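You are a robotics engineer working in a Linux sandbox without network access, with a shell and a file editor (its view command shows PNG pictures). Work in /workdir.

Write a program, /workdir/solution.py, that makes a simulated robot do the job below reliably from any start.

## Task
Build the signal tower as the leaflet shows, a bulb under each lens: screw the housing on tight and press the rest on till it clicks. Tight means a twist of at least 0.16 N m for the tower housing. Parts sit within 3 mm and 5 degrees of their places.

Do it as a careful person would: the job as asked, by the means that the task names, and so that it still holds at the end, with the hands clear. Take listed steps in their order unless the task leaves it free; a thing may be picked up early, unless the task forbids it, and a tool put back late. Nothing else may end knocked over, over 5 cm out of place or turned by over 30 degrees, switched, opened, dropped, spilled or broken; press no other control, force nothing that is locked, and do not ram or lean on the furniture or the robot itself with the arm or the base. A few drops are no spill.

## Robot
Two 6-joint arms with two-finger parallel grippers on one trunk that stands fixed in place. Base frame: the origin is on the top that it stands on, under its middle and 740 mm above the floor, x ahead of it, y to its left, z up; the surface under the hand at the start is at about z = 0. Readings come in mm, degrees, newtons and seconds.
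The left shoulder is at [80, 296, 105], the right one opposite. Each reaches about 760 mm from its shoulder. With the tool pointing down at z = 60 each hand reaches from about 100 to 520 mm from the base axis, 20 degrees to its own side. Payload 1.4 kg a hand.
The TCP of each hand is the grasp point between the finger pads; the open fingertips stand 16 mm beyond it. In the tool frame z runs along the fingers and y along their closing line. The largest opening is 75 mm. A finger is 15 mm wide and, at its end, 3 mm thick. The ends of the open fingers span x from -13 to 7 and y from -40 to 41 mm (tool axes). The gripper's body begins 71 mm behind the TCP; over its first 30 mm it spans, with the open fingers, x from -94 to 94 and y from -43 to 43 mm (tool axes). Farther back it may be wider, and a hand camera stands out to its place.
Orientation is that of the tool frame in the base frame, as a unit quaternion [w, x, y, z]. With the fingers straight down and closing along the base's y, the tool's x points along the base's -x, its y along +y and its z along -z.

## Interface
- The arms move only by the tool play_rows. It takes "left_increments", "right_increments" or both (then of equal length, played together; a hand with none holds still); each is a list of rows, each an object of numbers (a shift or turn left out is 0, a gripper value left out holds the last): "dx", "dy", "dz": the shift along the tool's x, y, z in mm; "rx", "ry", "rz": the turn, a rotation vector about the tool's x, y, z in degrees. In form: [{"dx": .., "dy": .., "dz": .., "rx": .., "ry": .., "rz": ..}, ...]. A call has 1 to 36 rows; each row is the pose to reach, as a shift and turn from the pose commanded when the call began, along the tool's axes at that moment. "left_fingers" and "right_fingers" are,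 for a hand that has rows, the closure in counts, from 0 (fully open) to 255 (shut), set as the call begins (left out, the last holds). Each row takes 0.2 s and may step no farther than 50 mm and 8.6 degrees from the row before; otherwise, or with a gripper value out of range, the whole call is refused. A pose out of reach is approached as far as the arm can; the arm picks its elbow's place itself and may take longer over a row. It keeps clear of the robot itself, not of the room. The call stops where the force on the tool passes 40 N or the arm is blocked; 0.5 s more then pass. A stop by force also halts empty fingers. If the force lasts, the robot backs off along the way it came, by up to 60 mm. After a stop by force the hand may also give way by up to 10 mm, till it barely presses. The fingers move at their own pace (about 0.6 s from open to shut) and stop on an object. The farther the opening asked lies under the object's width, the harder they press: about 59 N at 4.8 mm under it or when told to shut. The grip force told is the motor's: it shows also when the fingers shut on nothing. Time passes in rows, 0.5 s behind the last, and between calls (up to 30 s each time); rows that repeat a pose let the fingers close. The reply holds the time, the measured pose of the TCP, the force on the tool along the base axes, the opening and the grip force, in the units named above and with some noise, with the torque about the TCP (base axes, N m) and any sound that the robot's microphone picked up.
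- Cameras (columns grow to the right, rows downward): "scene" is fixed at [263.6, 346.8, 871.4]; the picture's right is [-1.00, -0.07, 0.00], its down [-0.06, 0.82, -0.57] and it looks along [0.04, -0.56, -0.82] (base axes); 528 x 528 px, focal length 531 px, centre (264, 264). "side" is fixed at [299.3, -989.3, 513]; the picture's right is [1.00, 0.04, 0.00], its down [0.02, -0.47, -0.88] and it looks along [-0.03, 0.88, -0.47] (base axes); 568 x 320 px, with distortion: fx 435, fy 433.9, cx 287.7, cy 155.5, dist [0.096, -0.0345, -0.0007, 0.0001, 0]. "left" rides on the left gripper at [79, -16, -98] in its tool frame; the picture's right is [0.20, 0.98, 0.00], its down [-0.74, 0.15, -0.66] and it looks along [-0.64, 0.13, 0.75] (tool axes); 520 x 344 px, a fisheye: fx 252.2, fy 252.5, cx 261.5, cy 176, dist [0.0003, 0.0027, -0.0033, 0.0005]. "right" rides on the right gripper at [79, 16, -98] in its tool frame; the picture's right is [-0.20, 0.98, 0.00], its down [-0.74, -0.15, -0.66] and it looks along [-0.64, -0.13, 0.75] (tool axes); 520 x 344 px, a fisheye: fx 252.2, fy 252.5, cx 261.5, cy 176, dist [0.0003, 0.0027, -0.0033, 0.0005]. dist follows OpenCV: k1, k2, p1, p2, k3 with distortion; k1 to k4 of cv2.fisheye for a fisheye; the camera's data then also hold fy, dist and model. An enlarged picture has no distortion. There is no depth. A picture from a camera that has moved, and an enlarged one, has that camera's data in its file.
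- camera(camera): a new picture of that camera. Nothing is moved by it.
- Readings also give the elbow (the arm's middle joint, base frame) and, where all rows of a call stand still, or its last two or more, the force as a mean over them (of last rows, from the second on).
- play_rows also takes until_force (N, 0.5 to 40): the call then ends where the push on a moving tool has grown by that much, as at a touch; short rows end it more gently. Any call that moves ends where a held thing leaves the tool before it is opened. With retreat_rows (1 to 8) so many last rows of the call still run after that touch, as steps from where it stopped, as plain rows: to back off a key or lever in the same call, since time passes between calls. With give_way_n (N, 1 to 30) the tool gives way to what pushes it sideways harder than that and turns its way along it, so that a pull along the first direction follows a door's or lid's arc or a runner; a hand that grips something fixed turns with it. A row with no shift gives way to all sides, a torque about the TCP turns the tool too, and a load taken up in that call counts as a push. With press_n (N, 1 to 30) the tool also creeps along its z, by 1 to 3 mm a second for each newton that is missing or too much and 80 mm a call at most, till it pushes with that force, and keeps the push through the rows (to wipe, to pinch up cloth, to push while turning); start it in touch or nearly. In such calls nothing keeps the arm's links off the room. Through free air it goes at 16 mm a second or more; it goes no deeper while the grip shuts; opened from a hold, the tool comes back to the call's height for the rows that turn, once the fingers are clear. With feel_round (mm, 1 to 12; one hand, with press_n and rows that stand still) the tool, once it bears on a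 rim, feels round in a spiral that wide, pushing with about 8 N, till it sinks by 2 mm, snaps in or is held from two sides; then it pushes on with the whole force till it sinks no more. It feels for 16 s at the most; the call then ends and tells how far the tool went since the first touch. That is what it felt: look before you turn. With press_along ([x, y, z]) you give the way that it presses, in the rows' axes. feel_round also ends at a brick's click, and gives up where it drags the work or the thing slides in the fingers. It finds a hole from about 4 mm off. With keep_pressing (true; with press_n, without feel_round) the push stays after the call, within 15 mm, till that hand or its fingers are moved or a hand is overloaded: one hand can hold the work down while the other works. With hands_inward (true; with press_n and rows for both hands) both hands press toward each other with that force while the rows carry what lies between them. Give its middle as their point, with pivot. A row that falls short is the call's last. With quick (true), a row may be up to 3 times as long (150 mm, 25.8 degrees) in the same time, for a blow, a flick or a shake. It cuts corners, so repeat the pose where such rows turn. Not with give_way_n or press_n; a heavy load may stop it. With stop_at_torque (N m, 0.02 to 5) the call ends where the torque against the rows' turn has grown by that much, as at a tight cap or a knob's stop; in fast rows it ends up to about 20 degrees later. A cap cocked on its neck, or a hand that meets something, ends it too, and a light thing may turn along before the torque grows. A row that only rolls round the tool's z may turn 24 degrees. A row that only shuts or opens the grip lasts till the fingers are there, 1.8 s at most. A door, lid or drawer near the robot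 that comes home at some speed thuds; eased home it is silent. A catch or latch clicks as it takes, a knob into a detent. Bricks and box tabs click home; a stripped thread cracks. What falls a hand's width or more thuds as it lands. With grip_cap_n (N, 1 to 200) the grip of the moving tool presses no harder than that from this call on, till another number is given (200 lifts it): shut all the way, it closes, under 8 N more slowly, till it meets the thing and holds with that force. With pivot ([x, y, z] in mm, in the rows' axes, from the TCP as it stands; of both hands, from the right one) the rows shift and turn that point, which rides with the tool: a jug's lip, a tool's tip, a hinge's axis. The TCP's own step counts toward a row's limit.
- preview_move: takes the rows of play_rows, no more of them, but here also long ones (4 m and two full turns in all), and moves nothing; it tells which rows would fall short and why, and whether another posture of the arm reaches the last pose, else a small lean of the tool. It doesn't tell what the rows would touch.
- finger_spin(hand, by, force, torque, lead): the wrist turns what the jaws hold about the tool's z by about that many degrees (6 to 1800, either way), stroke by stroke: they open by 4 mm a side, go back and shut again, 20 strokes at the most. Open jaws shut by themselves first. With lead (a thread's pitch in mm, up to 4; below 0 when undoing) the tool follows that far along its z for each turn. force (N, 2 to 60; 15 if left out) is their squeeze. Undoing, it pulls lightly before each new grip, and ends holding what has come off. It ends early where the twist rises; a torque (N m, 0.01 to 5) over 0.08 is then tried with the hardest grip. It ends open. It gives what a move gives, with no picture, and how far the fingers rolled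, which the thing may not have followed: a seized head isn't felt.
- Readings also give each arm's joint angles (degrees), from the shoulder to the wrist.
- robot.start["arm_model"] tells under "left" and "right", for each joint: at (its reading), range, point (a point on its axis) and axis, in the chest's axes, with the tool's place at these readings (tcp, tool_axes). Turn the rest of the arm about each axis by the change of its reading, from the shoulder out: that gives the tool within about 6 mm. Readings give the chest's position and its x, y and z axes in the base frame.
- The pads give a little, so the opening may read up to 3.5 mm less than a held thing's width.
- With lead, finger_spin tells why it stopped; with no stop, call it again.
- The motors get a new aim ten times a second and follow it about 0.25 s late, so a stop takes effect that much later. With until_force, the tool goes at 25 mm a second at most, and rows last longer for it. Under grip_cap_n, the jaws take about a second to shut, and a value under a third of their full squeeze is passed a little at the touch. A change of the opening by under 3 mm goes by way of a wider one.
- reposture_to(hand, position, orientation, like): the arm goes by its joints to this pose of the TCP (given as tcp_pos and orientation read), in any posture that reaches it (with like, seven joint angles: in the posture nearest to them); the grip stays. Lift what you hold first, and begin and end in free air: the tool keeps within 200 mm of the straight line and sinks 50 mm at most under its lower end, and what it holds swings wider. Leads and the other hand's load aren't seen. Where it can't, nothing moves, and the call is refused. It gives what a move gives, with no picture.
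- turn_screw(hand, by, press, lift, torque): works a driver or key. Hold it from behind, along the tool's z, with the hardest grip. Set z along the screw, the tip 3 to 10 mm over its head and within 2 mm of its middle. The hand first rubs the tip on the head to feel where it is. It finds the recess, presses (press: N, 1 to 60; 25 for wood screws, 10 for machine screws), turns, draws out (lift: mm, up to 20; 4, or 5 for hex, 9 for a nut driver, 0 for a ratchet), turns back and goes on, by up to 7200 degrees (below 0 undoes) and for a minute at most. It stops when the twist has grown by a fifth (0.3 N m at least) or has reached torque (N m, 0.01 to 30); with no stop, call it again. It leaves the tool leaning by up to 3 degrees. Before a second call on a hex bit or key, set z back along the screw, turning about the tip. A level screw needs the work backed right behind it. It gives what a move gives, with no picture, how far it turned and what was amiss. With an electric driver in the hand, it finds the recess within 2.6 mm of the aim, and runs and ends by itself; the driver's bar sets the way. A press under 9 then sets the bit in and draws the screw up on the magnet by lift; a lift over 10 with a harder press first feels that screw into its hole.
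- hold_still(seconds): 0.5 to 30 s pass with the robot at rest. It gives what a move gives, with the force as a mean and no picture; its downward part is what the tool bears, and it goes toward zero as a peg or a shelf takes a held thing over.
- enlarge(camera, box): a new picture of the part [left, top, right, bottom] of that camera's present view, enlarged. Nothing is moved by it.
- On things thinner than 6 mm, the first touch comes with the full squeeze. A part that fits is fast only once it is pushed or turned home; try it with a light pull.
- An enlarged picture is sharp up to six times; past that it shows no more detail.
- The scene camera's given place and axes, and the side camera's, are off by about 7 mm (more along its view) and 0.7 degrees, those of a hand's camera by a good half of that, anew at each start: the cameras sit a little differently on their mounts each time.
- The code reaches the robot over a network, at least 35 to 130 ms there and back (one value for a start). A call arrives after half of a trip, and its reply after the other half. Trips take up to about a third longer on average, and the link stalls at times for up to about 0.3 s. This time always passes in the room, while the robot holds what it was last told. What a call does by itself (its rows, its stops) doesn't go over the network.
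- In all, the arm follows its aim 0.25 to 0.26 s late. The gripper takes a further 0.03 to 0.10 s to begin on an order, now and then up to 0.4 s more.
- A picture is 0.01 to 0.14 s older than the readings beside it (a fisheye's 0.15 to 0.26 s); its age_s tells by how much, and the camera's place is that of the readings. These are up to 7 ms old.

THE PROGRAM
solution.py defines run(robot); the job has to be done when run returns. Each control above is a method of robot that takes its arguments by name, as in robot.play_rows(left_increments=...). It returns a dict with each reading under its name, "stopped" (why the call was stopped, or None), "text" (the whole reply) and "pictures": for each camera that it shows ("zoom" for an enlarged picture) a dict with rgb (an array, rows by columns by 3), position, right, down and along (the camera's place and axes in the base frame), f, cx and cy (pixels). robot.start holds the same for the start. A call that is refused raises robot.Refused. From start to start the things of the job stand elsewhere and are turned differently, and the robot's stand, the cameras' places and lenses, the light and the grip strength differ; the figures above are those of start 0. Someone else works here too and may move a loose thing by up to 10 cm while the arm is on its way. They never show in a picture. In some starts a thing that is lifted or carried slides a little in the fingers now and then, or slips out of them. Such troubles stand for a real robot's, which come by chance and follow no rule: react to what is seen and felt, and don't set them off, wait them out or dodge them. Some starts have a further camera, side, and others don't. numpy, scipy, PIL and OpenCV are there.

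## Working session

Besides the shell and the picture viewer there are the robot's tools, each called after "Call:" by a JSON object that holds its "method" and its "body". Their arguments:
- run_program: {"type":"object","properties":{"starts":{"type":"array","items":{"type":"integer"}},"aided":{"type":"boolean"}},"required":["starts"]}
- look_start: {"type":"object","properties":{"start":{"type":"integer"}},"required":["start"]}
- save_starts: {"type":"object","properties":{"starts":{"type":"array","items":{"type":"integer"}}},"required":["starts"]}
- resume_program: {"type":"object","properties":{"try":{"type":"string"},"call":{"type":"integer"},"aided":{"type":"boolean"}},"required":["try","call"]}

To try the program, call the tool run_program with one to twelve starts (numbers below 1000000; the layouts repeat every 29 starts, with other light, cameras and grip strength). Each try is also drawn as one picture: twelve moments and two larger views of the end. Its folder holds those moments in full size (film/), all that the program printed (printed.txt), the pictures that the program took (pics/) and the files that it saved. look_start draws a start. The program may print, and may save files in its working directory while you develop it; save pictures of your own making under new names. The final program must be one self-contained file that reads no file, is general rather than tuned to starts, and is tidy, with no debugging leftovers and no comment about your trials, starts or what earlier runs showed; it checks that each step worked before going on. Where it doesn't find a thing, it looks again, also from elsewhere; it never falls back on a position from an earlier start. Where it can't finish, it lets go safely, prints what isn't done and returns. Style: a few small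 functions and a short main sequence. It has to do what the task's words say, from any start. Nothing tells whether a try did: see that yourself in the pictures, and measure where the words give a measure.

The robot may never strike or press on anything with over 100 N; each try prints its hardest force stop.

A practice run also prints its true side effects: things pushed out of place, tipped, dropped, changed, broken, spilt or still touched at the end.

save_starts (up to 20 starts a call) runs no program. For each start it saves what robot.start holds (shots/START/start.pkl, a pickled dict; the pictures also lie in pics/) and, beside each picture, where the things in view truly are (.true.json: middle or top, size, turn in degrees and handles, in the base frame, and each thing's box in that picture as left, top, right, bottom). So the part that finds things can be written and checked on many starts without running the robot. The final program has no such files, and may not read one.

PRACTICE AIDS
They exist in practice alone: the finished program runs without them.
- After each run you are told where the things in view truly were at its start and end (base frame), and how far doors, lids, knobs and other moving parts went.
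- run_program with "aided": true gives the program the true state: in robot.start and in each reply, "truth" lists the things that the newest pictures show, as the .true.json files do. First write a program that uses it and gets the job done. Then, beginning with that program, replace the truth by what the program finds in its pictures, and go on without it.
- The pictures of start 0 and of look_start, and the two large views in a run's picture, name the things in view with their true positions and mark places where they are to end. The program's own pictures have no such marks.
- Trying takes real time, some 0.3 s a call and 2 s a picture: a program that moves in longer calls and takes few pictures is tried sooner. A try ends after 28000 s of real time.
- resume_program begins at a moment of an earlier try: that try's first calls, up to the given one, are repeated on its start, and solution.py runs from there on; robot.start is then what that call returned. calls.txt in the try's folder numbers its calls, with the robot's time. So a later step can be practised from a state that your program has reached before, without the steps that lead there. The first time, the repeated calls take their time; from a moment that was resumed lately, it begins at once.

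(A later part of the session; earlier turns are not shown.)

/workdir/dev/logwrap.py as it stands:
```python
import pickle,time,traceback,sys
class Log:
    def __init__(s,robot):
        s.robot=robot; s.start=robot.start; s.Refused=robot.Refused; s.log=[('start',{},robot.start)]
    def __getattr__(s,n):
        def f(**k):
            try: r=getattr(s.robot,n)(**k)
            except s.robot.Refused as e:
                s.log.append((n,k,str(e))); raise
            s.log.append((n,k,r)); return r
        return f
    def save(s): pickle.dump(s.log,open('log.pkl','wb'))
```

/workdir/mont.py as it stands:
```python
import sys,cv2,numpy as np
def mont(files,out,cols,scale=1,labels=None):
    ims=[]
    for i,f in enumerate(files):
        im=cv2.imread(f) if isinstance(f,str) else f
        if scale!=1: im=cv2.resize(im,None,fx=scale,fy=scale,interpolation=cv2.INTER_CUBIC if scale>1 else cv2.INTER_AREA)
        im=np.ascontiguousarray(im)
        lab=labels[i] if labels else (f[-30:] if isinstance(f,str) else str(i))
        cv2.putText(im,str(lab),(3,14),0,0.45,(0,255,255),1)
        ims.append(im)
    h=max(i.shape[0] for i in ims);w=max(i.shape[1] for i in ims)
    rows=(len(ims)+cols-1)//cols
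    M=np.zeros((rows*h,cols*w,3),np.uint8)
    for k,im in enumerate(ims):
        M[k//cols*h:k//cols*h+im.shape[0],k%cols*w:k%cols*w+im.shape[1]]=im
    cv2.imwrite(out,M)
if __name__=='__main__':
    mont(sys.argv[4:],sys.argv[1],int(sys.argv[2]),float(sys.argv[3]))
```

```bash
cd /workdir && cat src/g_plan.py src/h_steps.py dev/devrun.py
```

```text
# ---------------------------------------------------------------- choosing grips

TIP = np.array([0., 0., 12.])       # the point between the fingertips that a part's axis runs through
GRIP_HEIGHT = {"housing": 20, "cap": 7, "buzzer": 12}
SOCKET_DEPTH = 6.3
TILTS = np.radians([22, 28, 15, 35, 8, 0, 42, 48])
AZIMUTHS = np.radians(np.arange(0, 360, 10))


def gape(part):
    return min(2 * part.radius + 22, FULL_OPENING)


def grip_point(part):
    return part.foot + GRIP_HEIGHT.get(part.kind, 16) * UP


def seat(tower, kind):
    """A part of this kind in its place on top of the tower."""
    top = [part for part in tower if part.kind != "bulb"][-1]
    return Part(kind, top.foot + top.axis * (top.height - SOCKET_DEPTH if kind == "bulb" else top.outline[2, 1]), top.axis)


def headroom(part):
    """How far the hand rises to get its fingertips well over the part."""
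    return part.height - (grip_point(part) - part.foot)[2] + 22


def stance(arm, part, tilt, posts):
    """The best way for the hand to come down on a part: its merit and the tool's axes."""
    R = tool_axes(AZIMUTHS, tilt)
    q = arm.solve(grip_point(part) - R @ TIP + np.linspace(0, headroom(part), 3)[:, None, None] * UP, R)
    leeway = arm.leeway(q).min(0)
    free = np.flatnonzero(leeway > 0)
    if not len(free):
        return -np.inf, None
    gaps = arm.clearance(q[:, free], gape(part), posts, planning=True).min(0)
    merits = -40 / np.maximum(gaps, .01) - 15 / leeway[free] - 2 * q[0, free, 5] ** 2 - 8 * (tilt - TILTS[0]) ** 2
    merits[gaps < 2.5] = -np.inf
    return merits.max(), R[free[merits.argmax()]]


def grips(cell, part, target, posts, tilts):
    """The ways to move a part to a target, best first: merit, arm and tilt."""
    ways = []
    for arm in cell.arms:
        for tilt in tilts:
            merit = stance(arm, part, tilt, posts)[0]
            if merit > -np.inf:
                ways.append((merit + stance(arm, target, tilt, posts if target.foot[2] < 1 else cell.posts(part, []))[0],
                             arm, tilt))
    return sorted((way for way in ways if way[0] > -np.inf), key=lambda way: -way[0])


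def grips_for_tower(cell, part, tower, without=None):
    """The ways to put a part straight on this tower; the housing is held from straight above, to be spun."""
    tilts = [0.] if part.kind == "housing" else TILTS[TILTS < np.radians(40)]
    return grips(cell, part, seat(tower, part.kind), cell.posts(without or part, tower), tilts)


def free_spots(cell, part):
    """Places of bare table with room round them, the nearest and roomiest first."""
    spots = (grid(480, 30) + [330, 0, 0]).reshape(-1, 3)
    spots = spots[cKDTree(cell.cluttered).query(spots)[0] > part.radius + 20]
    spots = spots[np.linalg.norm(spots - cell.tower[0].foot, axis=1) > 135]
    posts = np.array([*cell.posts(part), *STAND[:2], *[(*at[:2], 90, 0) for at in SHOULDER.values()]])
    room = (np.linalg.norm(spots[:, None, :2] - posts[:, :2], axis=-1) - posts[:, 2]).min(1) - part.radius
    order = np.argsort(np.linalg.norm(spots - part.foot, axis=1) - 4 * np.minimum(room, 60))
    return spots[order[room[order] > 22]]


def ferry_plan(cell, part, tower):
    """Arm, tilt and a spot on the table from which the part can be put on this tower."""
    plans = []
    for spot in free_spots(cell, part):
        target = Part(part.kind, spot)
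        onward = grips_for_tower(cell, target, tower, part)
        ways = onward and grips(cell, part, target, cell.posts(part), TILTS)
        if ways:
            plans.append((ways[0][0] + onward[0][0] - len(plans) / 4, *ways[0][1:], target))
        if len(plans) == 8:
            break
    if not plans:
        raise NoWay(f"the {part.kind} at {part.foot[:2].round()} is out of reach")
    return max(plans, key=lambda plan: plan[0])[1:]


def hinders_spin(cell, part):
    """Whether the hand would brush the part as it turns the housing."""
    finger = FINGER + [0, FULL_OPENING / 2, 0, 0]
    height = grip_point(seat(cell.tower, "housing"))[2] - 4 + TIP[2] - finger[:, 2]
    beside = np.linalg.norm(part.foot - cell.tower[0].foot) - part.radius - np.hypot(finger[:, 0], finger[:, 1])
    return np.any(np.hypot(np.maximum(beside, 0), np.maximum(height - part.height, 0)) < finger[:, 3] + 3)


def in_turn(cell, kind):
    """The loose parts of a kind; those near the tower go first, before it grows in their way."""
    parts = sorted((part for part in cell.loose if part.kind == kind), key=lambda part: -part.score)
    wanted = ORDER[len(cell.tower) - 1:].count(kind)
    return sorted(parts[:wanted], key=lambda part: np.linalg.norm(part.foot - cell.tower[0].foot))

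# ---------------------------------------------------------------- handling the parts

def sight(cell, arm, part, span):
    """The part as the hand's camera shows it within the span of where it should be, or None."""
    view = cell.look(arm.hand, part.middle, 60)
    shift = slide(view, [part], grid(span, span / 10).reshape(-1, 3))[0]
    (seen,), score = fit(view, [part.moved(shift)], 20, 3)
    print("  sight", part.kind, seen.foot - part.foot, round(score, 2))
    return (view, seen) if score > .42 else None


def fetch(cell, arm, part, tilt):
    """Take a part from the table."""
    arm.other.travel(arm.other.rest)
    R, above = stance(arm, part, tilt, cell.posts(part))[1], headroom(part) * UP
    arm.travel(arm.solve(grip_point(part) - R @ TIP + above, R), opening=gape(part))
    sighting = sight(cell, arm, part, 15)
    if not sighting:
        cell.loose.remove(part)
        raise Trouble(f"the {part.kind} is no longer where it was")
    cell.note(*sighting, part)
    cell.calibrate()
    arm.move(grip_point(part) - R @ TIP + above, R, 3)
    arm.move(grip_point(part) - R @ TIP, R, 1.5, 10)
    sight(cell, arm, part, 4)
    cell.loose.remove(part)
    arm.play([{}] * 3, opening=0)
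    arm.hold(part)
    check_grip(arm)
    arm.rise(headroom(part))
    inspect_load(arm, cell.look(arm.hand, arm.load().middle, 55))


def check_grip(arm):
    if abs(arm.reading("opening") - 2 * arm.held.radius + 1) > 4:
        raise Trouble(f"the {arm.held.kind} is not in the fingers")


def inspect_load(arm, view, others=()):
    """Measure how the held part sits in the fingers."""
    check_grip(arm)
    part = arm.load()
    part = part.moved(slide(view, [part], grid(8, 1).reshape(-1, 3) @ arm.pose()[1][:, [0, 2, 1]].T, others)[0])
    (part,), score = fit(view, [part], 4, 5, others)
    arm.hold(part)
    print("  held", arm.held.foot, arm.held.axis, round(score, 2), arm.reading("opening"))


def let_go(arm):
    """Open the fingers and lift them clear of the part."""
    part, arm.held = arm.held, None
    arm.play([{}] * 3, opening=gape(part))
    arm.rise(headroom(part))


def upright_at(arm, foot):
    """The tool's pose that brings the held part upright to this place."""
    (tcp, R), part = arm.pose(), arm.load()
    turn = rotation(np.cross(part.axis, UP))
    return foot + turn @ (tcp - part.foot), turn @ R


def carry(cell, arm, target, height):
    """Bring the held part this high above its target."""
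    posts = cell.posts() if target.foot[2] < 1 else cell.posts(tower=[])
    R = stance(arm, target, np.arccos(-arm.held.axis[2]), posts)[1]
    if R is None:
        raise NoWay(f"the {arm.hand} hand cannot bring the {target.kind} there")
    R = rotation(np.cross(R @ arm.held.axis, UP)) @ R
    arm.travel(arm.solve(target.foot + height * UP - R @ arm.held.foot, R))


def set_down(cell, arm, target):
    """Stand the held part on the table."""
    carry(cell, arm, target, 25)
    inspect_load(arm, cell.look(arm.hand, arm.load().middle, 55))
    arm.shift(*upright_at(arm, target.foot + 6 * UP))
    arm.press(3)
    cell.loose.append(Part(target.kind, arm.load().foot * [1, 1, 0], UP, 1.))
    let_go(arm)


def see_seat(cell, arm, span=3, learn=False):
    """Measure the held part and the top of the tower in one picture; gives the held part's seat as seen."""
    top = cell.tower[-2:]
    view = cell.look(arm.hand, (arm.load().middle + top[-1].middle) / 2, 65)
    inspect_load(arm, view, top)
    shift = slide(view, top, grid(span, span / 6).reshape(-1, 3), [arm.load()])[0]
    seen, score = fit(view, [part.moved(shift) for part in top], 3, 1, [arm.load()])
    print("  tower", seen[-1].foot - top[-1].foot, seen[-1].axis, round(score, 2))
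    if score < .35:
        raise Trouble("the top of the tower does not show")
    target = seat(seen, arm.held.kind)
    if learn:
        widest = max((-1, 0), key=lambda i: top[i].radius)
        cell.note(view, seen[widest], cell.tower[0], top[widest].foot[2])
    return target


def align(cell, arm, gap, within):
    """Steer the held part by sight until it hangs upright over its seat, this far above it."""
    for _ in range(4):
        goal = see_seat(cell, arm).foot + gap * UP
        miss = goal - arm.load().foot
        print("  miss", miss, round(angle_between(arm.load().axis, UP), 1))
        if np.hypot(*miss[:2]) < within and abs(miss[2]) < 3 and angle_between(arm.load().axis, UP) < 2.5:
            return
        arm.shift(*upright_at(arm, goal), 8)


def bring_to_tower(cell, arm):
    """Bring the held part to just above where it begins to engage."""
    target = seat(cell.tower, arm.held.kind)
    top = cell.tower[-1].foot[2] + cell.tower[-1].height - target.foot[2]
    carry(cell, arm, target, top + 15)
    target = see_seat(cell, arm, 9, learn=True)
    if np.hypot(*(target.foot - arm.load().foot)[:2]) > 3:
        arm.shift(*upright_at(arm, target.foot + (top + 12) * UP))
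    gap = 16 if target.kind == "housing" else 11
    arm.shift(*upright_at(arm, target.foot + gap * UP), 10)
    cell.calibrate()
    align(cell, arm, gap, 1.2)


def click_on(cell, arm):
    """Press the held part home."""
    cell.heard = ""
    arm.press(9, 12)
    print("  pressed", cell.heard, arm.reading("force"), arm.load().foot - seat(cell.tower, arm.held.kind).foot)
    if "snap" not in cell.heard:
        arm.press(14, feel_round=3)
        print("  felt", cell.heard, arm.reading("force"), arm.load().foot - seat(cell.tower, arm.held.kind).foot)
    if "snap" not in cell.heard:
        raise Trouble(f"the {arm.held.kind} did not click")
    print("  snapped", -see_seat(cell, arm).foot + arm.load().foot)


def screw_on(cell, arm):
    """Set the housing on the thread and spin it tight."""
    arm.press(5, 12)
    print("  on thread", -see_seat(cell, arm).foot + arm.load().foot)
    for _ in range(3):
        stopped = cell.act("finger_spin", hand=arm.hand, by=900, lead=2, torque=.3, force=25)
        print("  spun", stopped, cell.reply["text"].splitlines()[-3:], arm.load().foot - seat(cell.tower, "housing").foot)
        if stopped:
            break
    if "twist" not in str(stopped):
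        raise Trouble("the housing did not get tight")


def recover(cell):
    """After trouble: rise, with the part if it is still held."""
    for arm in cell.arms:
        try:
            if arm.held:
                check_grip(arm)
        except Trouble:
            arm.held = None
            arm.play([{}] * 3, opening=FULL_OPENING)
        if np.abs(arm.q() - arm.rest).max() > .1:
            with suppress(Trouble):
                arm.rise(30)


def ferry(cell, part, tower):
    arm, tilt, target = ferry_plan(cell, part, tower)
    print("ferry", part.kind, part.foot, target.foot, arm.hand, round(np.degrees(tilt)))
    fetch(cell, arm, part, tilt)
    set_down(cell, arm, target)


def clear_site(cell):
    """Move aside the parts that the screwing hand would brush, or that the tower would block."""
    tower, waiting = cell.tower[:1], {kind: in_turn(cell, kind) for kind in ORDER}
    for kind in ORDER:
        part = waiting[kind].pop(0) if waiting[kind] else None
        if part and kind != "housing":
            blocked = not any(stance(arm, part, tilt, cell.posts(part, tower))[0] > -12 for arm in cell.arms for tilt in TILTS)
            near = np.linalg.norm(part.foot - tower[0].foot) < 180
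            if hinders_spin(cell, part) or blocked and near:
                ferry(cell, part, tower)
        tower = tower + [seat(tower, kind)]


def take(cell, kind):
    """Get a part of this kind into a hand that can put it on the tower."""
    while not any(arm.held for arm in cell.arms):
        if kind in cell.missing():
            search(cell)
        parts = in_turn(cell, kind)
        if not parts:
            raise NoWay(f"no {kind} was found")
        for part in parts:
            ways = grips_for_tower(cell, part, cell.tower)
            if ways:
                print("take", kind, part.foot, ways[0][1].hand, round(np.degrees(ways[0][2])), round(ways[0][0], 1))
                fetch(cell, ways[0][1], part, ways[0][2])
                break
        else:
            ferry(cell, parts[0], cell.tower)
    return next(arm for arm in cell.arms if arm.held)


def add(cell, kind):
    """Put the next part on the tower."""
    arm = take(cell, kind)
    bring_to_tower(cell, arm)
    (screw_on if kind == "housing" else click_on)(cell, arm)
    cell.tower.append(seat(cell.tower, kind))
    let_go(arm)


def persist(cell, step, *arguments):
    """Do a step, and try it again after trouble."""
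    for tries_left in reversed(range(5)):
        try:
            return step(cell, *arguments)
        except Trouble as trouble:
            print(f"trouble: {trouble}")
            recover(cell)
            if not tries_left:
                raise


def run(robot):
    cell = Cell(robot)
    try:
        survey(cell)
        persist(cell, clear_site)
        for kind in ORDER:
            persist(cell, add, kind)
        print("The tower is built.")
    except Trouble as trouble:
        print(f"Not done: {', '.join(ORDER[max(len(cell.tower) - 1, 0):])} ({trouble}).")
    for arm in cell.arms:
        with suppress(Trouble):
            arm.travel(arm.rest)
import sys,glob,os,pickle,time,traceback,copyreg
os.environ['OMP_NUM_THREADS']='1'
sys.path.insert(0,'/workdir/dev')
for f in sorted(glob.glob('/workdir/src/*.py')): exec(compile(open(f).read(),f,'exec'))
np.set_printoptions(precision=2,suppress=True,linewidth=170)
cv2.setNumThreads(1)
from logwrap import Log
SKIP=('left_','right_','chest','t:','left joints allow','right joints allow')
def extra(r): return [l for l in r['text'].split('\n') if l.strip() and not l.startswith(SKIP)]
def checkpoint(cell,label,base=0):
    r=cell.robot; cell.robot=None
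    for v in cell.whole.values(): v.blurred={}
    pickle.dump(cell,open(f'cell_{label}.pkl','wb')); cell.robot=r
    print('checkpoint',label,'call',base+len(r.log)-1)
def restore(robot,path):
    cell=pickle.load(open('/workdir/runs/'+path,'rb')); cell.robot=robot
    if 'left_tcp_pos' in robot.start: cell.reply=robot.start
    for p in cell.loose+cell.tower+[a.held for a in cell.arms if a.held]: p.__init__(p.kind,p.foot,p.axis,p.score)
    return cell
def show(cell,name='map'):
    print(name,' '.join(f"{p.kind[:4]}({p.foot[0]:.0f},{p.foot[1]:.0f}|{p.score:.2f})" for p in cell.tower+cell.loose))
_n=[0]
def overlay(view,parts,others=(),name=None,sc=1):
    im=cv2.resize(view.rgb[...,::-1],None,fx=sc,fy=sc,interpolation=cv2.INTER_CUBIC)
    _,uv,_=visible_edges(view,parts,others)
    for u in (uv+.5)*sc-.5:
        if np.abs(u).max()<5e3: cv2.circle(im,(int(u[0]*16),int(u[1]*16)),16,(255,0,255),-1,cv2.LINE_AA,4)
    if name: cv2.imwrite(name,im)
    return im
_fit=fit
def fit(view,parts,*a,**k):
    r=_fit(view,parts,*a,**k)
    if a and DRAW:
        _n[0]+=1; overlay(view,r[0],a[2] if len(a)>2 else k.get('others',()),f'fit_{_n[0]:03}.png')
    return r
DRAW=True
_run=run; _add=add; _survey=survey
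T0=time.time()
def survey(cell):
    _survey(cell); show(cell); print('survey time',round(time.time()-T0),'rack',len(cell.rack)); checkpoint(cell,'00')
def add(cell,kind):
    print('==',kind,'t',round(time.time()-T0),'call',len(cell.robot.log)-1)
    _add(cell,kind); checkpoint(cell,f'{len(cell.tower)-1:02}')
def run(robot):
    robot=Log(robot); out=sys.stdout; sys.stdout=f=open('out.txt','w',buffering=1)
    try: _run(robot)
    finally:
        sys.stdout=out; f.close(); robot.save()
        L=open('out.txt').read().splitlines()
        print('\n'.join([l for l in L if l.startswith(('trouble','Not done','The tower','ferry'))][-8:]),f'[{time.time()-T0:.0f}s]')
```

```bash
cd /workdir && cat runs/016_start2/out.txt | cut -c1-200; ls runs/016_start2 | head -100 | tr '\n' ' '
```

```text
leaflet 23.266816562092078 [504.    53.    -1.66]
leaflet 44.63022147432449 [496.    54.    -1.62]
map base(298,102|0.76) gree(173,453|0.93) cap(260,445|0.90) oran(179,-173|0.94) blue(301,-151|0.92) hous(388,-221|0.79) buzz(350,225|0.81) bulb(348,375|0.76) red(195,132|0.94) bulb(405,134|0.75) bulb(
survey time 134 rack 53
checkpoint 00 call 16
== housing t 134 call 16
ferry housing [ 387.75 -220.52    0.  ] [210. -30.   0.] right 22
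  sight housing [-14.89  -6.31   0.35] 0.21
trouble: the housing is no longer where it was
== housing t 173 call 19
ferry housing [ 353.25 -180.93    0.  ] [210. -30.   0.] right 22
  sight housing [0.59 2.18 1.36] 0.73
  sight housing [-0.94  0.86  0.74] 0.65
  held [ 8.49 -0.76 29.05] [-0.39 -0.01 -0.92] 0.68 48.5
  held [ 8.76 -1.11 29.29] [-0.39 -0.01 -0.92] 0.72 48.5
take housing [210.36 -29.68   0.  ] left 0 -7.3
  sight housing [ 1.67 -0.65  3.38] 0.78
  sight housing [-1.52 -0.69  1.31] 0.74
  held [ 1.1   0.62 31.41] [ 0.01 -0.02 -1.  ] 0.62 48.6
  held [ 2.56 -0.98 30.42] [ 0.    0.01 -1.  ] 0.83 48.6
  tower [-0.59 -1.92  1.65] [0.   0.01 1.  ] 0.79
  held [ 2.87 -1.21 30.17] [-0.    0.01 -1.  ] 0.84 48.6
  tower [-0.23 -0.91  0.71] [-0.  0.  1.] 0.87
  miss [ 0.88 -0.31 -0.43] 0.9
  held [ 3.08 -0.78 30.29] [-0.01  0.01 -1.  ] 0.84 48.6
  tower [-0.07  0.26  0.57] [ 0.01 -0.    1.  ] 0.84
  on thread [ 1.38 -0.67  2.54]
  spun the twist at the wrist rose to the torque asked for ['fingers rolled: 769.0', 'strokes: 7', 'stopped: the twist at the wrist rose to the torque asked for'] [ 0.54  0.27 15.34]
checkpoint 01 call 56
== bulb t 478 call 56
take bulb [294.49   7.92   0.  ] left 22 -2.8
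  sight bulb [-3.31  1.42  2.17] 0.78
  sight bulb [ 1.42 -1.98 -1.25] 0.76
  held [ 4.26 -0.07 29.69] [-0.38 -0.02 -0.93] 0.56 15.6
  held [ 3.99  0.21 29.67] [-0.38 -0.02 -0.93] 0.61 15.6
  tower [ 1.7  -1.85  0.12] [0.01 0.   1.  ] 0.75
  held [ 3.97 -0.04 30.04] [-0.38 -0.02 -0.93] 0.59 15.6
  tower [ 0.73 -0.7  -0.49] [0.01 0.   1.  ] 0.77
  miss [ 0.9   0.29 -0.7 ] 0.2
  pressed  [-0.3, 0.1, 9.0] [ 0.61 -1.05  3.41]
  felt heard: snap [1.8, 0.0, 4.0] [ 3.43 -1.99 -2.46]
  held [ 4.88 -0.27 29.  ] [-0.39 -0.02 -0.92] 0.61 15.6
  tower [ 0.17 -0.72 -0.34] [0.01 0.   1.  ] 0.77
  snapped [ 1.76 -0.75 -1.52]
checkpoint 02 call 74
== blue t 545 call 74
take blue [ 300.09 -151.36    0.  ] left 28 -3.1
  sight blue [0.19 5.11 0.73] 0.85
  sight blue [-0.72  0.19 -0.05] 0.77
  held [ 8.34 -1.44 25.64] [-0.47  0.02 -0.88] 0.73 48.6
  held [ 8.28 -1.23 25.97] [-0.47  0.02 -0.88] 0.71 48.6
  tower [ 2.13  0.05 -0.91] [ 0. -0.  1.] 0.69
  held [ 8.58 -1.32 25.76] [-0.47  0.02 -0.88] 0.72 48.6
  tower [0.94 0.14 0.21] [-0.  0.  1.] 0.81
  miss [-0.3   0.65  1.9 ] 0.2
  pressed heard: snap [-3.1, 2.8, 7.7] [ 1.63 -1.07 -1.36]
  held [ 8.3  -1.16 25.45] [-0.49  0.02 -0.87] 0.7 48.6
  tower [-0.79  0.39  2.05] [0.01 0.   1.  ] 0.83
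  snapped [ 2.6  -1.41 -3.  ]
checkpoint 03 call 90
== bulb t 604 call 90
take bulb [403.22 133.08   0.  ] left 22 -2.8
  sight bulb [-0.4  -1.49 -0.17] 0.7
  sight bulb [ 1.02 -1.28 -1.82] 0.61
  held [ 4.02  0.49 30.66] [-0.39 -0.04 -0.92] 0.65 15.8
  held [ 3.63  0.27 31.13] [-0.39 -0.04 -0.92] 0.62 15.6
  tower [ 0.94 -1.09 -0.56] [0.01 0.01 1.  ] 0.84
  held [ 3.49  0.22 31.36] [-0.39 -0.03 -0.92] 0.58 15.6
  tower [ 0.48 -1.33 -0.38] [0.01 0.01 1.  ] 0.85
  miss [-0.26  0.77 -0.81] 0.5
  pressed heard: snap [-0.5, 1.6, 13.7] [ 3.2  -1.76 -2.68]
  held [ 3.68  1.49 32.05] [-0.41 -0.06 -0.91] 0.61 15.6
  tower [ 0.95 -0.47 -1.67] [0.01 0.   1.  ] 0.85
  snapped [ 2.65 -0.48 -1.76]
checkpoint 04 call 109
== green t 651 call 109
take green [173.29 451.44   0.  ] left 22 -3.9
  sight green [ 1.35 -1.01 -1.  ] 0.84
  sight green [ 0.41  1.13 -0.86] 0.75
  held [ 6.28 -0.46 27.76] [-0.4   0.01 -0.92] 0.76 48.6
  held [ 5.68 -1.63 27.95] [-0.39  0.01 -0.92] 0.78 48.6
  tower [ 1.66  0.1  -0.59] [0.01 0.01 1.  ] 0.79
  held [ 5.74 -1.07 27.94] [-0.4   0.01 -0.92] 0.77 48.6
  tower [ 2.36  0.03 -0.84] [0.01 0.01 1.  ] 0.88
  miss [-0.86 -1.76  0.97] 0.3
  held [ 5.37 -1.04 28.36] [-0.4   0.01 -0.92] 0.75 48.6
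  tower [ 1.21 -1.   -0.09] [0.01 0.01 1.  ] 0.88
  miss [-2.58 -1.24  1.44] 0.5
  held [ 5.86 -1.08 28.11] [-0.4   0.01 -0.92] 0.77 48.6
  tower [ 0.99 -0.84 -0.13] [0.01 0.01 1.  ] 0.88
  miss [-1.54  1.1  -0.28] 0.4
  held [ 5.85 -0.95 27.86] [-0.4   0.01 -0.92] 0.78 48.6
  tower [1.31 0.35 0.11] [0.01 0.01 1.  ] 0.87
  miss [-1.49  1.66  0.01] 0.2
  pressed heard: snap [-0.5, -0.1, 11.9] [ 2.01 -0.07 -0.93]
  held [ 6.29 -1.14 27.86] [-0.41  0.01 -0.91] 0.73 48.6
  tower [ 0.81  0.31 -0.82] [ 0. -0.  1.] 0.85
  snapped [ 0.77 -0.28 -0.3 ]
checkpoint 05 call 133
== bulb t 725 call 133
take bulb [ 77.68 147.74   0.  ] right 28 -3.3
  sight bulb [-9.01  2.38  8.94] 0.73
  sight bulb [ 0.53 -0.73  2.39] 0.66
  held [ 8.54 -0.88 21.74] [-0.48 -0.01 -0.88] 0.52 15.6
  held [ 7.92 -1.32 22.56] [-0.49 -0.01 -0.87] 0.62 15.6
  tower [ 1.84 -4.89 -0.72] [0.03 0.   1.  ] 0.79
  held [ 7.86 -1.45 22.59] [-0.48 -0.01 -0.88] 0.61 15.6
  tower [-0.11 -0.14  0.02] [ 0.03 -0.    1.  ] 0.82
  miss [1.25 0.23 1.  ] 0.6
  held [ 7.83 -1.52 22.59] [-0.49 -0.   -0.87] 0.6 15.6
  tower [ 0.31 -0.44  0.04] [ 0.03 -0.    1.  ] 0.8
  miss [ 0.62 -0.1   0.77] 0.7
  pressed  [-1.9, -0.7, 9.7] [ 2.23  1.25 -1.34]
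  felt  [-2.9, -4.3, 9.7] [ 2.83  1.57 -1.7 ]
trouble: the bulb did not click
== bulb t 821 call 152
  held [ 7.98 -1.06 22.48] [-0.49 -0.02 -0.87] 0.62 15.6
  tower [-0.11 -0.24 -0.58] [0.03 0.   1.  ] 0.78
  held [ 8.23 -1.53 22.33] [-0.49 -0.02 -0.87] 0.6 15.6
  tower [-0.08 -0.34  0.27] [ 0.03 -0.    1.  ] 0.79
  miss [ 0.97 -0.55  1.22] 0.5
  pressed  [-1.5, -3.6, 6.8] [ 0.94  1.43 -0.8 ]
  felt  [-1.8, -2.8, 12.1] [ 1.49  1.37 -1.56]
trouble: the bulb did not click
== bulb t 866 call 159
  held [ 8.02 -1.08 22.44] [-0.49 -0.02 -0.87] 0.62 15.6
  tower [-2.58  0.35 -0.91] [0.03 0.   1.  ] 0.78
  held [ 7.98 -1.22 22.45] [-0.48 -0.02 -0.87] 0.6 15.6
  tower [-1.39  0.77  0.47] [ 0.02 -0.    1.  ] 0.8
  miss [1.29 1.03 3.33] 0.2
  held [ 7.98 -1.24 22.67] [-0.49 -0.02 -0.87] 0.6 15.6
  tower [ 0.15 -0.22  0.5 ] [ 0.03 -0.01  1.  ] 0.81
  miss [ 0.39 -0.93  0.11] 0.4
  pressed  [-0.9, -2.3, 9.9] [ 1.33  1.69 -0.96]
  felt  [-2.4, -4.1, 9.3] [ 2.58  2.03 -1.36]
trouble: the bulb did not click
== bulb t 910 call 168
  held [ 7.84 -1.59 22.21] [-0.49 -0.   -0.87] 0.62 15.6
  tower [-1.39  0.92  0.22] [ 0.02 -0.    1.  ] 0.78
  held [ 7.95 -1.39 22.83] [-0.49 -0.01 -0.87] 0.6 15.6
  tower [-0.01  0.1   0.32] [ 0.03 -0.    1.  ] 0.82
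  miss [1.5  1.91 1.76] 1.0
  held [ 7.69 -1.44 22.99] [-0.49 -0.01 -0.87] 0.61 15.6
  tower [ 0.71 -0.56  0.33] [ 0.03 -0.    1.  ] 0.82
  miss [0.42 0.14 0.48] 0.4
  pressed  [-1.6, -1.9, 10.3] [ 2.55  1.49 -1.32]
  felt  [-2.3, -5.2, 9.5] [ 2.29  2.3  -1.77]
trouble: the bulb did not click
== bulb t 961 call 177
  held [ 7.73 -1.34 22.39] [-0.48 -0.02 -0.88] 0.62 15.6
  tower [-0.71  0.33  0.04] [ 0.03 -0.    1.  ] 0.79
  held [ 7.95 -1.13 23.34] [-0.49 -0.02 -0.87] 0.58 15.6
  tower [-0.71  0.14 -0.19] [ 0.02 -0.    1.  ] 0.82
  miss [0.87 0.52 1.94] 1.1
  pressed  [-0.2, -1.8, 9.6] [-1.35 -0.26  3.96]
  felt  [-1.5, -2.6, 3.6] [ 1.86  2.34 -0.61]
trouble: the bulb did not click
Not done: bulb, orange, bulb, red, buzzer, cap (the bulb did not click).
calls.txt cell_00.pkl cell_01.pkl cell_02.pkl cell_03.pkl cell_04.pkl cell_05.pkl film film.png fit_001.png fit_002.png fit_003.png fit_004.png fit_005.png fit_006.png fit_007.png fit_008.png fit_009.png fit_010.png fit_011.png fit_012.png fit_013.png fit_014.png fit_015.png fit_016.png fit_017.png fit_018.png fit_019.png fit_020.png fit_021.png fit_022.png fit_023.png fit_024.png fit_025.png fit_026.png fit_027.png fit_028.png fit_029.png fit_030.png fit_031.png fit_032.png fit_033.png fit_034.png fit_035.png fit_036.png fit_037.png fit_038.png fit_039.png fit_040.png fit_041.png fit_042.png fit_043.png fit_044.png fit_045.png fit_046.png fit_047.png fit_048.png fit_049.png fit_050.png fit_051.png fit_052.png fit_053.png fit_054.png fit_055.png fit_056.png fit_057.png fit_058.png fit_059.png fit_060.png fit_061.png fit_062.png fit_063.png fit_064.png fit_065.png fit_066.png fit_067.png fit_068.png fit_069.png fit_070.png fit_071.png fit_072.png fit_073.png fit_074.png fit_075.png fit_076.png fit_077.png fit_078.png fit_079.png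 fit_080.png fit_081.png fit_082.png fit_083.png fit_084.png fit_085.png log.pkl out.txt pics printed.txt solution.py 
```

```bash
cd /workdir && cat runs/016_start14/out.txt | cut -c1-200; cat dev/logwrap.py; cat solution.py
```

```text
leaflet 21.69392179720283 [539.   93.   -2.4]
leaflet 38.96028216252769 [531.  103.   -2.4]
map base(356,214|0.81) cap(642,416|0.93) red(699,344|0.93) gree(508,224|0.91) blue(211,47|0.90) oran(301,162|0.89) hous(253,248|0.85) buzz(268,368|0.83) bulb(616,316|0.79) bulb(373,501|0.79) bulb(449,
survey time 126 rack 59
checkpoint 00 call 16
ferry orange [300.64 162.47   0.  ] [330.  60.   0.] right 22
  sight orange [ 1.76 -1.33  3.55] 0.88
  sight orange [-0.64  0.88  1.64] 0.82
  held [ 4.39  0.4  25.03] [-0.37 -0.01 -0.93] 0.78 49.0
  held [ 3.99  0.24 25.74] [-0.37 -0.01 -0.93] 0.82 49.0
== housing t 195 call 31
take housing [253.25 247.29   0.  ] left 0 -6.5
  sight housing [-1.46 -0.21  3.01] 0.71
  sight housing [-0.78 -0.08  2.17] 0.71
  held [ 0.85 -0.87 30.27] [-0.  0. -1.] 0.77 48.7
  held [ 0.36 -0.86 30.17] [-0.  0. -1.] 0.82 48.7
  tower [-0.1  -1.55  1.71] [ 0.01 -0.01  1.  ] 0.75
  held [ 0.58 -0.96 30.38] [-0.  0. -1.] 0.81 48.7
  tower [-1.08 -0.41  2.6 ] [ 0. -0.  1.] 0.82
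  miss [-0.94  0.04  2.3 ] 0.0
  held [ 0.45 -0.93 30.36] [-0.01  0.01 -1.  ] 0.8 48.4
  tower [ 0.78 -0.6   0.17] [-0.  0.  1.] 0.76
  on thread [-0.61  0.13  5.22]
  spun the twist at the wrist rose to the torque asked for ['fingers rolled: 719.0', 'strokes: 7', 'stopped: the twist at the wrist rose to the torque asked for'] [ 0.41  0.14 -9.6 ]
checkpoint 01 call 48
== bulb t 424 call 48
take bulb [448.95 291.26   0.  ] left 22 -3.6
  sight bulb [-0.27  0.18  0.52] 0.72
  sight bulb [ 0.33  0.23 -0.13] 0.71
  held [ 4.42 -0.93 27.21] [-0.37  0.   -0.93] 0.72 15.4
  held [ 4.49 -0.38 27.2 ] [-0.37  0.   -0.93] 0.66 15.4
  tower [ 1.18 -1.21  1.29] [-0.  0.  1.] 0.69
  held [ 5.14 -0.29 26.79] [-0.37 -0.   -0.93] 0.65 15.4
  tower [-1.92  0.24  1.61] [ 0.02 -0.    1.  ] 0.78
  miss [-0.44  0.68  0.8 ] 1.0
  pressed heard: snap [-1.5, 1.6, 9.7] [ 1.14 -0.18 -1.62]
  held [ 5.05 -0.44 26.27] [-0.38 -0.   -0.92] 0.67 15.4
  tower [-0.44 -0.39  0.11] [0.01 0.   1.  ] 0.73
  snapped [ 1.2   0.08 -1.22]
checkpoint 02 call 63
== blue t 484 call 63
take blue [210.37  47.25   0.  ] left 22 -2.9
  sight blue [-0.06  1.02  2.31] 0.78
  sight blue [-0.49  0.07  1.4 ] 0.8
  held [ 4.04 -0.74 25.56] [-0.38  0.01 -0.93] 0.72 48.7
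  held [ 4.02 -0.58 25.81] [-0.38  0.01 -0.93] 0.72 48.7
  tower [-0.88  0.14  1.14] [0.01 0.   1.  ] 0.72
  held [ 4.04 -0.79 25.89] [-0.37  0.01 -0.93] 0.74 48.7
  tower [-1.04  0.33  1.86] [-0.01  0.    1.  ] 0.8
  miss [-1.85  1.29  1.07] 0.3
  held [ 4.4  -0.92 25.51] [-0.37  0.01 -0.93] 0.75 48.7
  tower [-1.18 -0.16  2.27] [-0.01  0.    1.  ] 0.79
  miss [-0.46  0.83  0.45] 0.3
  pressed heard: snap [1.0, 2.3, 7.7] [ 0.64 -0.73 -0.23]
  held [ 4.41 -0.64 25.87] [-0.38  0.02 -0.92] 0.76 48.7
  tower [-1.15 -0.12  1.56] [ 0.01 -0.    1.  ] 0.83
  snapped [ 2.02 -0.39 -2.11]
checkpoint 03 call 81
== bulb t 564 call 81
take bulb [612.93 258.71   0.  ] left 28 -4.2
  sight bulb [-4.29 -1.59  0.93] 0.73
  sight bulb [ 1.65  0.65 -0.15] 0.67
  held [ 7.9  -0.1  28.65] [-0.48 -0.   -0.88] 0.68 15.7
  held [ 6.88 -0.34 29.59] [-0.48  0.01 -0.88] 0.64 15.7
  tower [ 0.52 -0.5   0.05] [-0.  0.  1.] 0.8
  held [ 7.57 -0.2  29.09] [-0.48 -0.01 -0.88] 0.67 15.7
  tower [ 0.23 -0.2   0.16] [-0.  0.  1.] 0.8
  miss [ 1.64 -0.15  0.13] 0.4
  held [ 7.48 -0.25 28.95] [-0.48  0.   -0.88] 0.67 15.7
  tower [ 0.62 -0.2  -0.18] [-0.  0.  1.] 0.8
  miss [ 1.16  0.82 -0.15] 0.3
  held [ 7.14 -0.26 29.35] [-0.48 -0.01 -0.88] 0.66 15.7
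  tower [ 0.87  0.6  -0.15] [-0.  0.  1.] 0.82
  miss [ 0.18  1.02 -0.29] 0.4
  pressed heard: snap [-3.3, 1.5, 13.4] [ 2.58 -0.88 -2.58]
  held [ 7.93 -0.39 28.31] [-0.5   0.   -0.87] 0.62 15.7
  tower [ 0.02 -0.39 -0.82] [0. 0. 1.] 0.82
  snapped [ 1.31 -0.23 -1.24]
checkpoint 04 call 101
== green t 617 call 101
take green [507.43 222.25   0.  ] left 22 -3.2
  sight green [-1.98  1.51 -0.03] 0.78
  sight green [ 0.21  0.21 -0.67] 0.71
  held [ 0.58  1.03 29.75] [-0.36  0.   -0.93] 0.6 48.4
  held [ 4.19 -0.52 26.18] [-0.38  0.01 -0.93] 0.69 48.4
  tower [ 0.85 -0.43 -0.55] [0. 0. 1.] 0.77
  held [ 4.28 -0.81 26.09] [-0.38  0.01 -0.93] 0.74 48.4
  tower [ 1.5  -0.26 -0.73] [ 0. -0.  1.] 0.85
  miss [ 0.62  1.84 -1.16] 0.1
  held [ 4.23 -0.93 26.29] [-0.38  0.01 -0.93] 0.75 48.4
  tower [ 1.76  1.04 -0.76] [ 0. -0.  1.] 0.84
  miss [ 0.2   1.94 -0.72] 0.1
  held [ 3.86 -0.68 26.28] [-0.37  0.01 -0.93] 0.75 48.4
  tower [ 2.04  1.09 -0.91] [ 0. -0.  1.] 0.89
  miss [ 0.13 -0.38  0.97] 0.2
  pressed heard: snap [-0.2, 0.7, 7.5] [ 1.91  0.77 -0.47]
  held [ 4.3  -0.69 26.12] [-0.38  0.01 -0.92] 0.75 48.4
  tower [ 1.57  0.94 -1.65] [-0.  0.  1.] 0.84
  snapped [-0.11 -0.01  1.17]
checkpoint 05 call 121
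== bulb t 680 call 121
take bulb [614.82 314.17   0.  ] left 28 -3.5
  sight bulb [-3.62 -2.68  2.57] 0.77
  sight bulb [1.16 1.02 0.71] 0.67
  held [ 7.06 -0.29 26.11] [-0.48  0.   -0.88] 0.66 15.4
  held [ 5.97 -0.01 26.93] [-0.48 -0.   -0.88] 0.67 15.4
  tower [ 1.01 -0.53 -0.05] [-0.    0.01  1.  ] 0.78
  held [ 6.4  -0.12 27.07] [-0.48  0.   -0.88] 0.65 15.4
  tower [ 0.77 -0.03 -0.14] [-0.  0.  1.] 0.78
  miss [ 0.77  0.84 -0.4 ] 0.3
  pressed heard: snap [-2.1, 1.9, 12.5] [ 2.52 -0.45 -2.57]
  held [ 7.27 -0.42 25.92] [-0.5  -0.   -0.87] 0.62 15.4
  tower [ 0.41 -0.46 -1.3 ] [0. 0. 1.] 0.8
  snapped [ 0.59  0.07 -0.72]
checkpoint 06 call 139
== orange t 725 call 139
take orange [329.6   60.44  -0.  ] left 28 -3.0
  sight orange [0.15 0.42 0.4 ] 0.78
  sight orange [ 0.95  0.13 -0.07] 0.73
  held [ 7.31 -0.62 26.77] [-0.47  0.01 -0.88] 0.75 49.0
  held [ 7.82 -0.92 27.6 ] [-0.48  0.01 -0.88] 0.73 49.0
  tower [ 1.15  0.26 -1.23] [0. 0. 1.] 0.72
  held [ 8.6  -0.61 26.67] [-0.48  0.01 -0.88] 0.74 49.0
  tower [ 1.3   0.38 -0.73] [ 0. -0.  1.] 0.86
  miss [ 0.82 -0.1  -0.02] 0.5
  pressed heard: snap [-3.4, 1.5, 9.0] [ 0.28  0.63 -0.77]
  held [ 8.66 -0.83 26.2 ] [-0.49  0.01 -0.87] 0.72 49.0
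  tower [ 1.17  0.1  -0.88] [ 0.01 -0.01  1.  ] 0.86
  snapped [-1.23  0.41  0.49]
checkpoint 07 call 155
== bulb t 773 call 155
take bulb [372.62 499.64   0.  ] left 28 -3.1
  sight bulb [ 1.47 -1.04  0.54] 0.66
  sight bulb [0.05 0.14 0.15] 0.72
  held [ 7.71 -0.4  26.73] [-0.48  0.01 -0.88] 0.7 15.4
  held [ 6.01 -0.08 27.88] [-0.48  0.   -0.88] 0.64 15.4
  tower [0.39 1.25 0.13] [ 0. -0.  1.] 0.82
  held [ 6.45 -0.5  27.51] [-0.48  0.02 -0.88] 0.64 15.4
  tower [0.32 1.51 0.27] [ 0. -0.  1.] 0.79
  miss [ 1.11  0.76 -0.33] 0.7
  held [ 6.66 -0.21 27.37] [-0.49  0.01 -0.87] 0.63 15.4
  tower [0.55 1.58 0.34] [ 0. -0.  1.] 0.77
  miss [ 0.47 -0.02 -0.55] 0.6
  pressed heard: snap [-1.2, 0.4, 11.2] [ 2.82  0.23 -2.34]
  held [ 6.12 -0.31 28.11] [-0.5   0.01 -0.87] 0.62 15.4
  tower [ 0.2   0.48 -1.03] [ 0.01 -0.    1.  ] 0.77
  snapped [ 3.08 -0.5  -1.68]
checkpoint 08 call 172
== red t 821 call 172
ferry red [697.71 341.7    0.  ] [600. 300.   0.] left 48
  sight red [-0.07 -0.47 -0.68] 0.8
  sight red [-0.18  1.29  0.5 ] 0.7
  held [10.5  -0.5  21.72] [-0.75 -0.   -0.66] 0.74 49.0
  held [11.4  -0.98 21.36] [-0.75 -0.   -0.66] 0.75 49.0
take red [602.14 298.12  -0.  ] left 35 -3.7
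  sight red [-0.08  0.21 -0.38] 0.81
  sight red [ 0.78  0.81 -0.31] 0.69
  held [ 8.08 -0.49 24.7 ] [-0.57  0.   -0.82] 0.7 49.0
  held [ 7.8  -0.7  25.52] [-0.57  0.   -0.82] 0.74 49.0
  tower [-0.25 -0.39 -0.21] [ 0. -0.  1.] 0.73
  held [ 8.4  -0.45 24.83] [-0.58  0.   -0.82] 0.73 49.0
  tower [ 0.83  0.28 -0.52] [ 0.01 -0.    1.  ] 0.82
  miss [ 0.71  0.51 -0.73] 0.3
  pressed heard: snap [-3.3, 2.3, 10.0] [ 0.66 -0.42 -0.81]
  held [ 8.08 -0.39 25.25] [-0.6   0.01 -0.8 ] 0.75 49.0
  tower [ 1.05 -0.6   0.05] [ 0. -0.  1.] 0.7
  snapped [ 0.1   0.07 -1.  ]
checkpoint 09 call 204
== buzzer t 891 call 204
take buzzer [267.87 367.33   0.  ] left 28 -4.4
  sight buzzer [-1.61 -0.94 -0.61] 0.75
  sight buzzer [-0.1   0.13  0.1 ] 0.74
  held [ 5.31 -0.39 22.04] [-0.48 -0.   -0.88] 0.68 49.0
  held [ 4.62 -0.15 22.58] [-0.48 -0.   -0.88] 0.66 49.0
  tower [0.13 0.01 0.05] [0.01 0.   1.  ] 0.76
  held [ 4.89 -0.32 22.08] [-0.49 -0.   -0.87] 0.67 49.0
  tower [ 1.04  1.11 -0.07] [0. 0. 1.] 0.82
  miss [3.29 0.24 1.08] 0.8
  held [ 4.56 -0.36 22.73] [-0.48 -0.   -0.88] 0.65 49.0
  tower [ 1.28  0.84 -0.44] [0.01 0.   1.  ] 0.84
  miss [ 0.29 -0.28 -0.47] 0.2
  pressed heard: snap [-2.2, 0.9, 11.3] [ 2.17  0.2  -0.84]
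  held [ 5.39 -0.6  22.39] [-0.5  -0.   -0.87] 0.74 49.0
  tower [ 0.64  0.34 -0.99] [0. 0. 1.] 0.84
  snapped [ 0.48 -0.1   0.04]
checkpoint 10 call 222
== cap t 937 call 222
take cap [640.76 414.27   0.  ] left 35 -5.4
  sight cap [ 0.8  -0.58  1.27] 0.77
  sight cap [-0.18  1.37 -0.6 ] 0.71
  held [ 4.85 -0.46 16.74] [-0.59 -0.   -0.81] 0.67 48.7
  held [ 4.75 -0.6  16.41] [-0.59 -0.   -0.81] 0.73 48.7
  tower [ 0.3  -0.08 -0.53] [0.02 0.   1.  ] 0.75
  held [ 5.   -0.43 16.55] [-0.59 -0.   -0.81] 0.7 48.7
  tower [ 0.63  0.61 -0.29] [ 0.01 -0.    1.  ] 0.84
  miss [ 3.45 -0.48  1.79] 0.5
  held [ 4.8  -0.69 16.4 ] [-0.59  0.   -0.81] 0.73 48.7
  tower [0.71 1.14 0.2 ] [0.02 0.   1.  ] 0.82
  miss [ 1.65 -0.03  0.69] 0.5
  held [ 4.6  -0.36 16.52] [-0.59  0.   -0.81] 0.71 48.7
  tower [ 0.54 -0.18 -0.05] [ 0.01 -0.    1.  ] 0.77
  miss [-0.73  0.11 -0.74] 0.1
  pressed  [-2.4, 0.9, 9.0] [ 4.28 -1.27  6.42]
  felt  [0.3, -0.1, 9.0] [ 6.84 -0.4   5.34]
trouble: the cap did not click
== cap t 1035 call 240
  held [ 3.54 -0.88 13.54] [-0.6  -0.01 -0.8 ] 0.54 48.7
  tower [ 0.77 -0.22 -0.51] [ 0.02 -0.    1.  ] 0.79
  held [ 4.92 -0.84 16.12] [-0.61  0.   -0.79] 0.47 48.7
  tower [0.53 0.79 0.06] [0.02 0.   1.  ] 0.82
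  miss [-0.24 -1.05  3.72] 1.4
  held [ 3.75 -0.7  13.29] [-0.6  0.  -0.8] 0.55 48.7
  tower [ 0.43  0.02 -0.17] [ 0.01 -0.    1.  ] 0.76
  miss [ 1.51 -0.74 -3.28] 0.7
  held [ 3.37 -0.5  12.45] [-0.58  0.03 -0.82] 0.46 48.7
  tower [0.75 0.24 0.09] [0. 0. 1.] 0.76
  miss [ 0.15  1.02 -1.42] 2.6
  held [ 2.81 -0.85 15.53] [-0.6   0.02 -0.8 ] 0.45 48.7
  tower [0.25 0.09 0.  ] [ 0.02 -0.    1.  ] 0.77
  miss [-3.99  1.44  1.82] 1.0
  pressed  [-3.7, 1.1, 9.6] [ 2.42 -1.25  2.84]
  felt heard: snap [-3.9, 2.5, 1.1] [ 2.09 -0.1   2.07]
  held [ 4.32 -0.57 14.27] [-0.61  0.   -0.79] 0.57 48.7
  tower [1.47 0.66 0.82] [ 0.01 -0.01  1.  ] 0.8
  snapped [-1.35  0.34  1.24]
checkpoint 11 call 256
The tower is built.
import pickle,time,traceback,sys
class Log:
    def __init__(s,robot):
        s.robot=robot; s.start=robot.start; s.Refused=robot.Refused; s.log=[('start',{},robot.start)]
    def __getattr__(s,n):
        def f(**k):
            try: r=getattr(s.robot,n)(**k)
            except s.robot.Refused as e:
                s.log.append((n,k,str(e))); raise
            s.log.append((n,k,r)); return r
        return f
    def save(s): pickle.dump(s.log,open('log.pkl','wb'))
import sys; sys.path.insert(0,'/workdir/dev')
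from devrun import *
```

```bash
cd /workdir && sed -n 28,52p runs/016_start14/calls.txt | cut -c1-160; tail -3 runs/016_start14/calls.txt | cut -c1-200; ls -la --time-style=full-iso runs/016_start14/fit_0[01]*.png | awk '{print $7,$9}' | head -20; python3 mont.py v/a.png 4 0.75 runs/016_start2/fit_05[4-9].png runs/016_start2/fit_06[0-5].png
```

```text
28 101.2 s play_rows
29 103.4 s play_rows
30 105.3 s play_rows
31 106.9 s play_rows
32 112.3 s play_rows
33 116.6 s play_rows
34 116.7 s enlarge
35 119.4 s play_rows
36 119.5 s enlarge
37 121.0 s play_rows
38 122.6 s play_rows
39 122.7 s enlarge
40 125.5 s play_rows
41 125.6 s enlarge
42 127.2 s play_rows
43 128.0 s enlarge
44 131.2 s play_rows
45 131.3 s enlarge
46 197.2 s finger_spin
47 198.4 s play_rows
48 200.0 s play_rows
49 203.9 s play_rows
50 203.9 s enlarge
51 206.1 s play_rows
52 206.2 s enlarge
255 522.3 s play_rows
256 523.7 s play_rows
257 528.6 s play_rows
23:03:49.499277203 runs/016_start14/fit_001.png
23:03:58.779276786 runs/016_start14/fit_002.png
23:04:05.503276484 runs/016_start14/fit_003.png
23:04:14.455276082 runs/016_start14/fit_004.png
23:04:30.307275370 runs/016_start14/fit_005.png
23:04:36.311275101 runs/016_start14/fit_006.png
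23:04:41.287274877 runs/016_start14/fit_007.png
23:05:34.211272500 runs/016_start14/fit_008.png
23:05:34.267272498 runs/016_start14/fit_009.png
23:05:42.855272112 runs/016_start14/fit_010.png
23:05:42.903272110 runs/016_start14/fit_011.png
23:05:53.603271629 runs/016_start14/fit_012.png
23:05:53.655271627 runs/016_start14/fit_013.png
23:08:19.559265075 runs/016_start14/fit_014.png
23:08:25.515264807 runs/016_start14/fit_015.png
23:08:35.199264372 runs/016_start14/fit_016.png
23:08:45.647263903 runs/016_start14/fit_017.png
23:08:45.771263898 runs/016_start14/fit_018.png
23:08:52.175263610 runs/016_start14/fit_019.png
```

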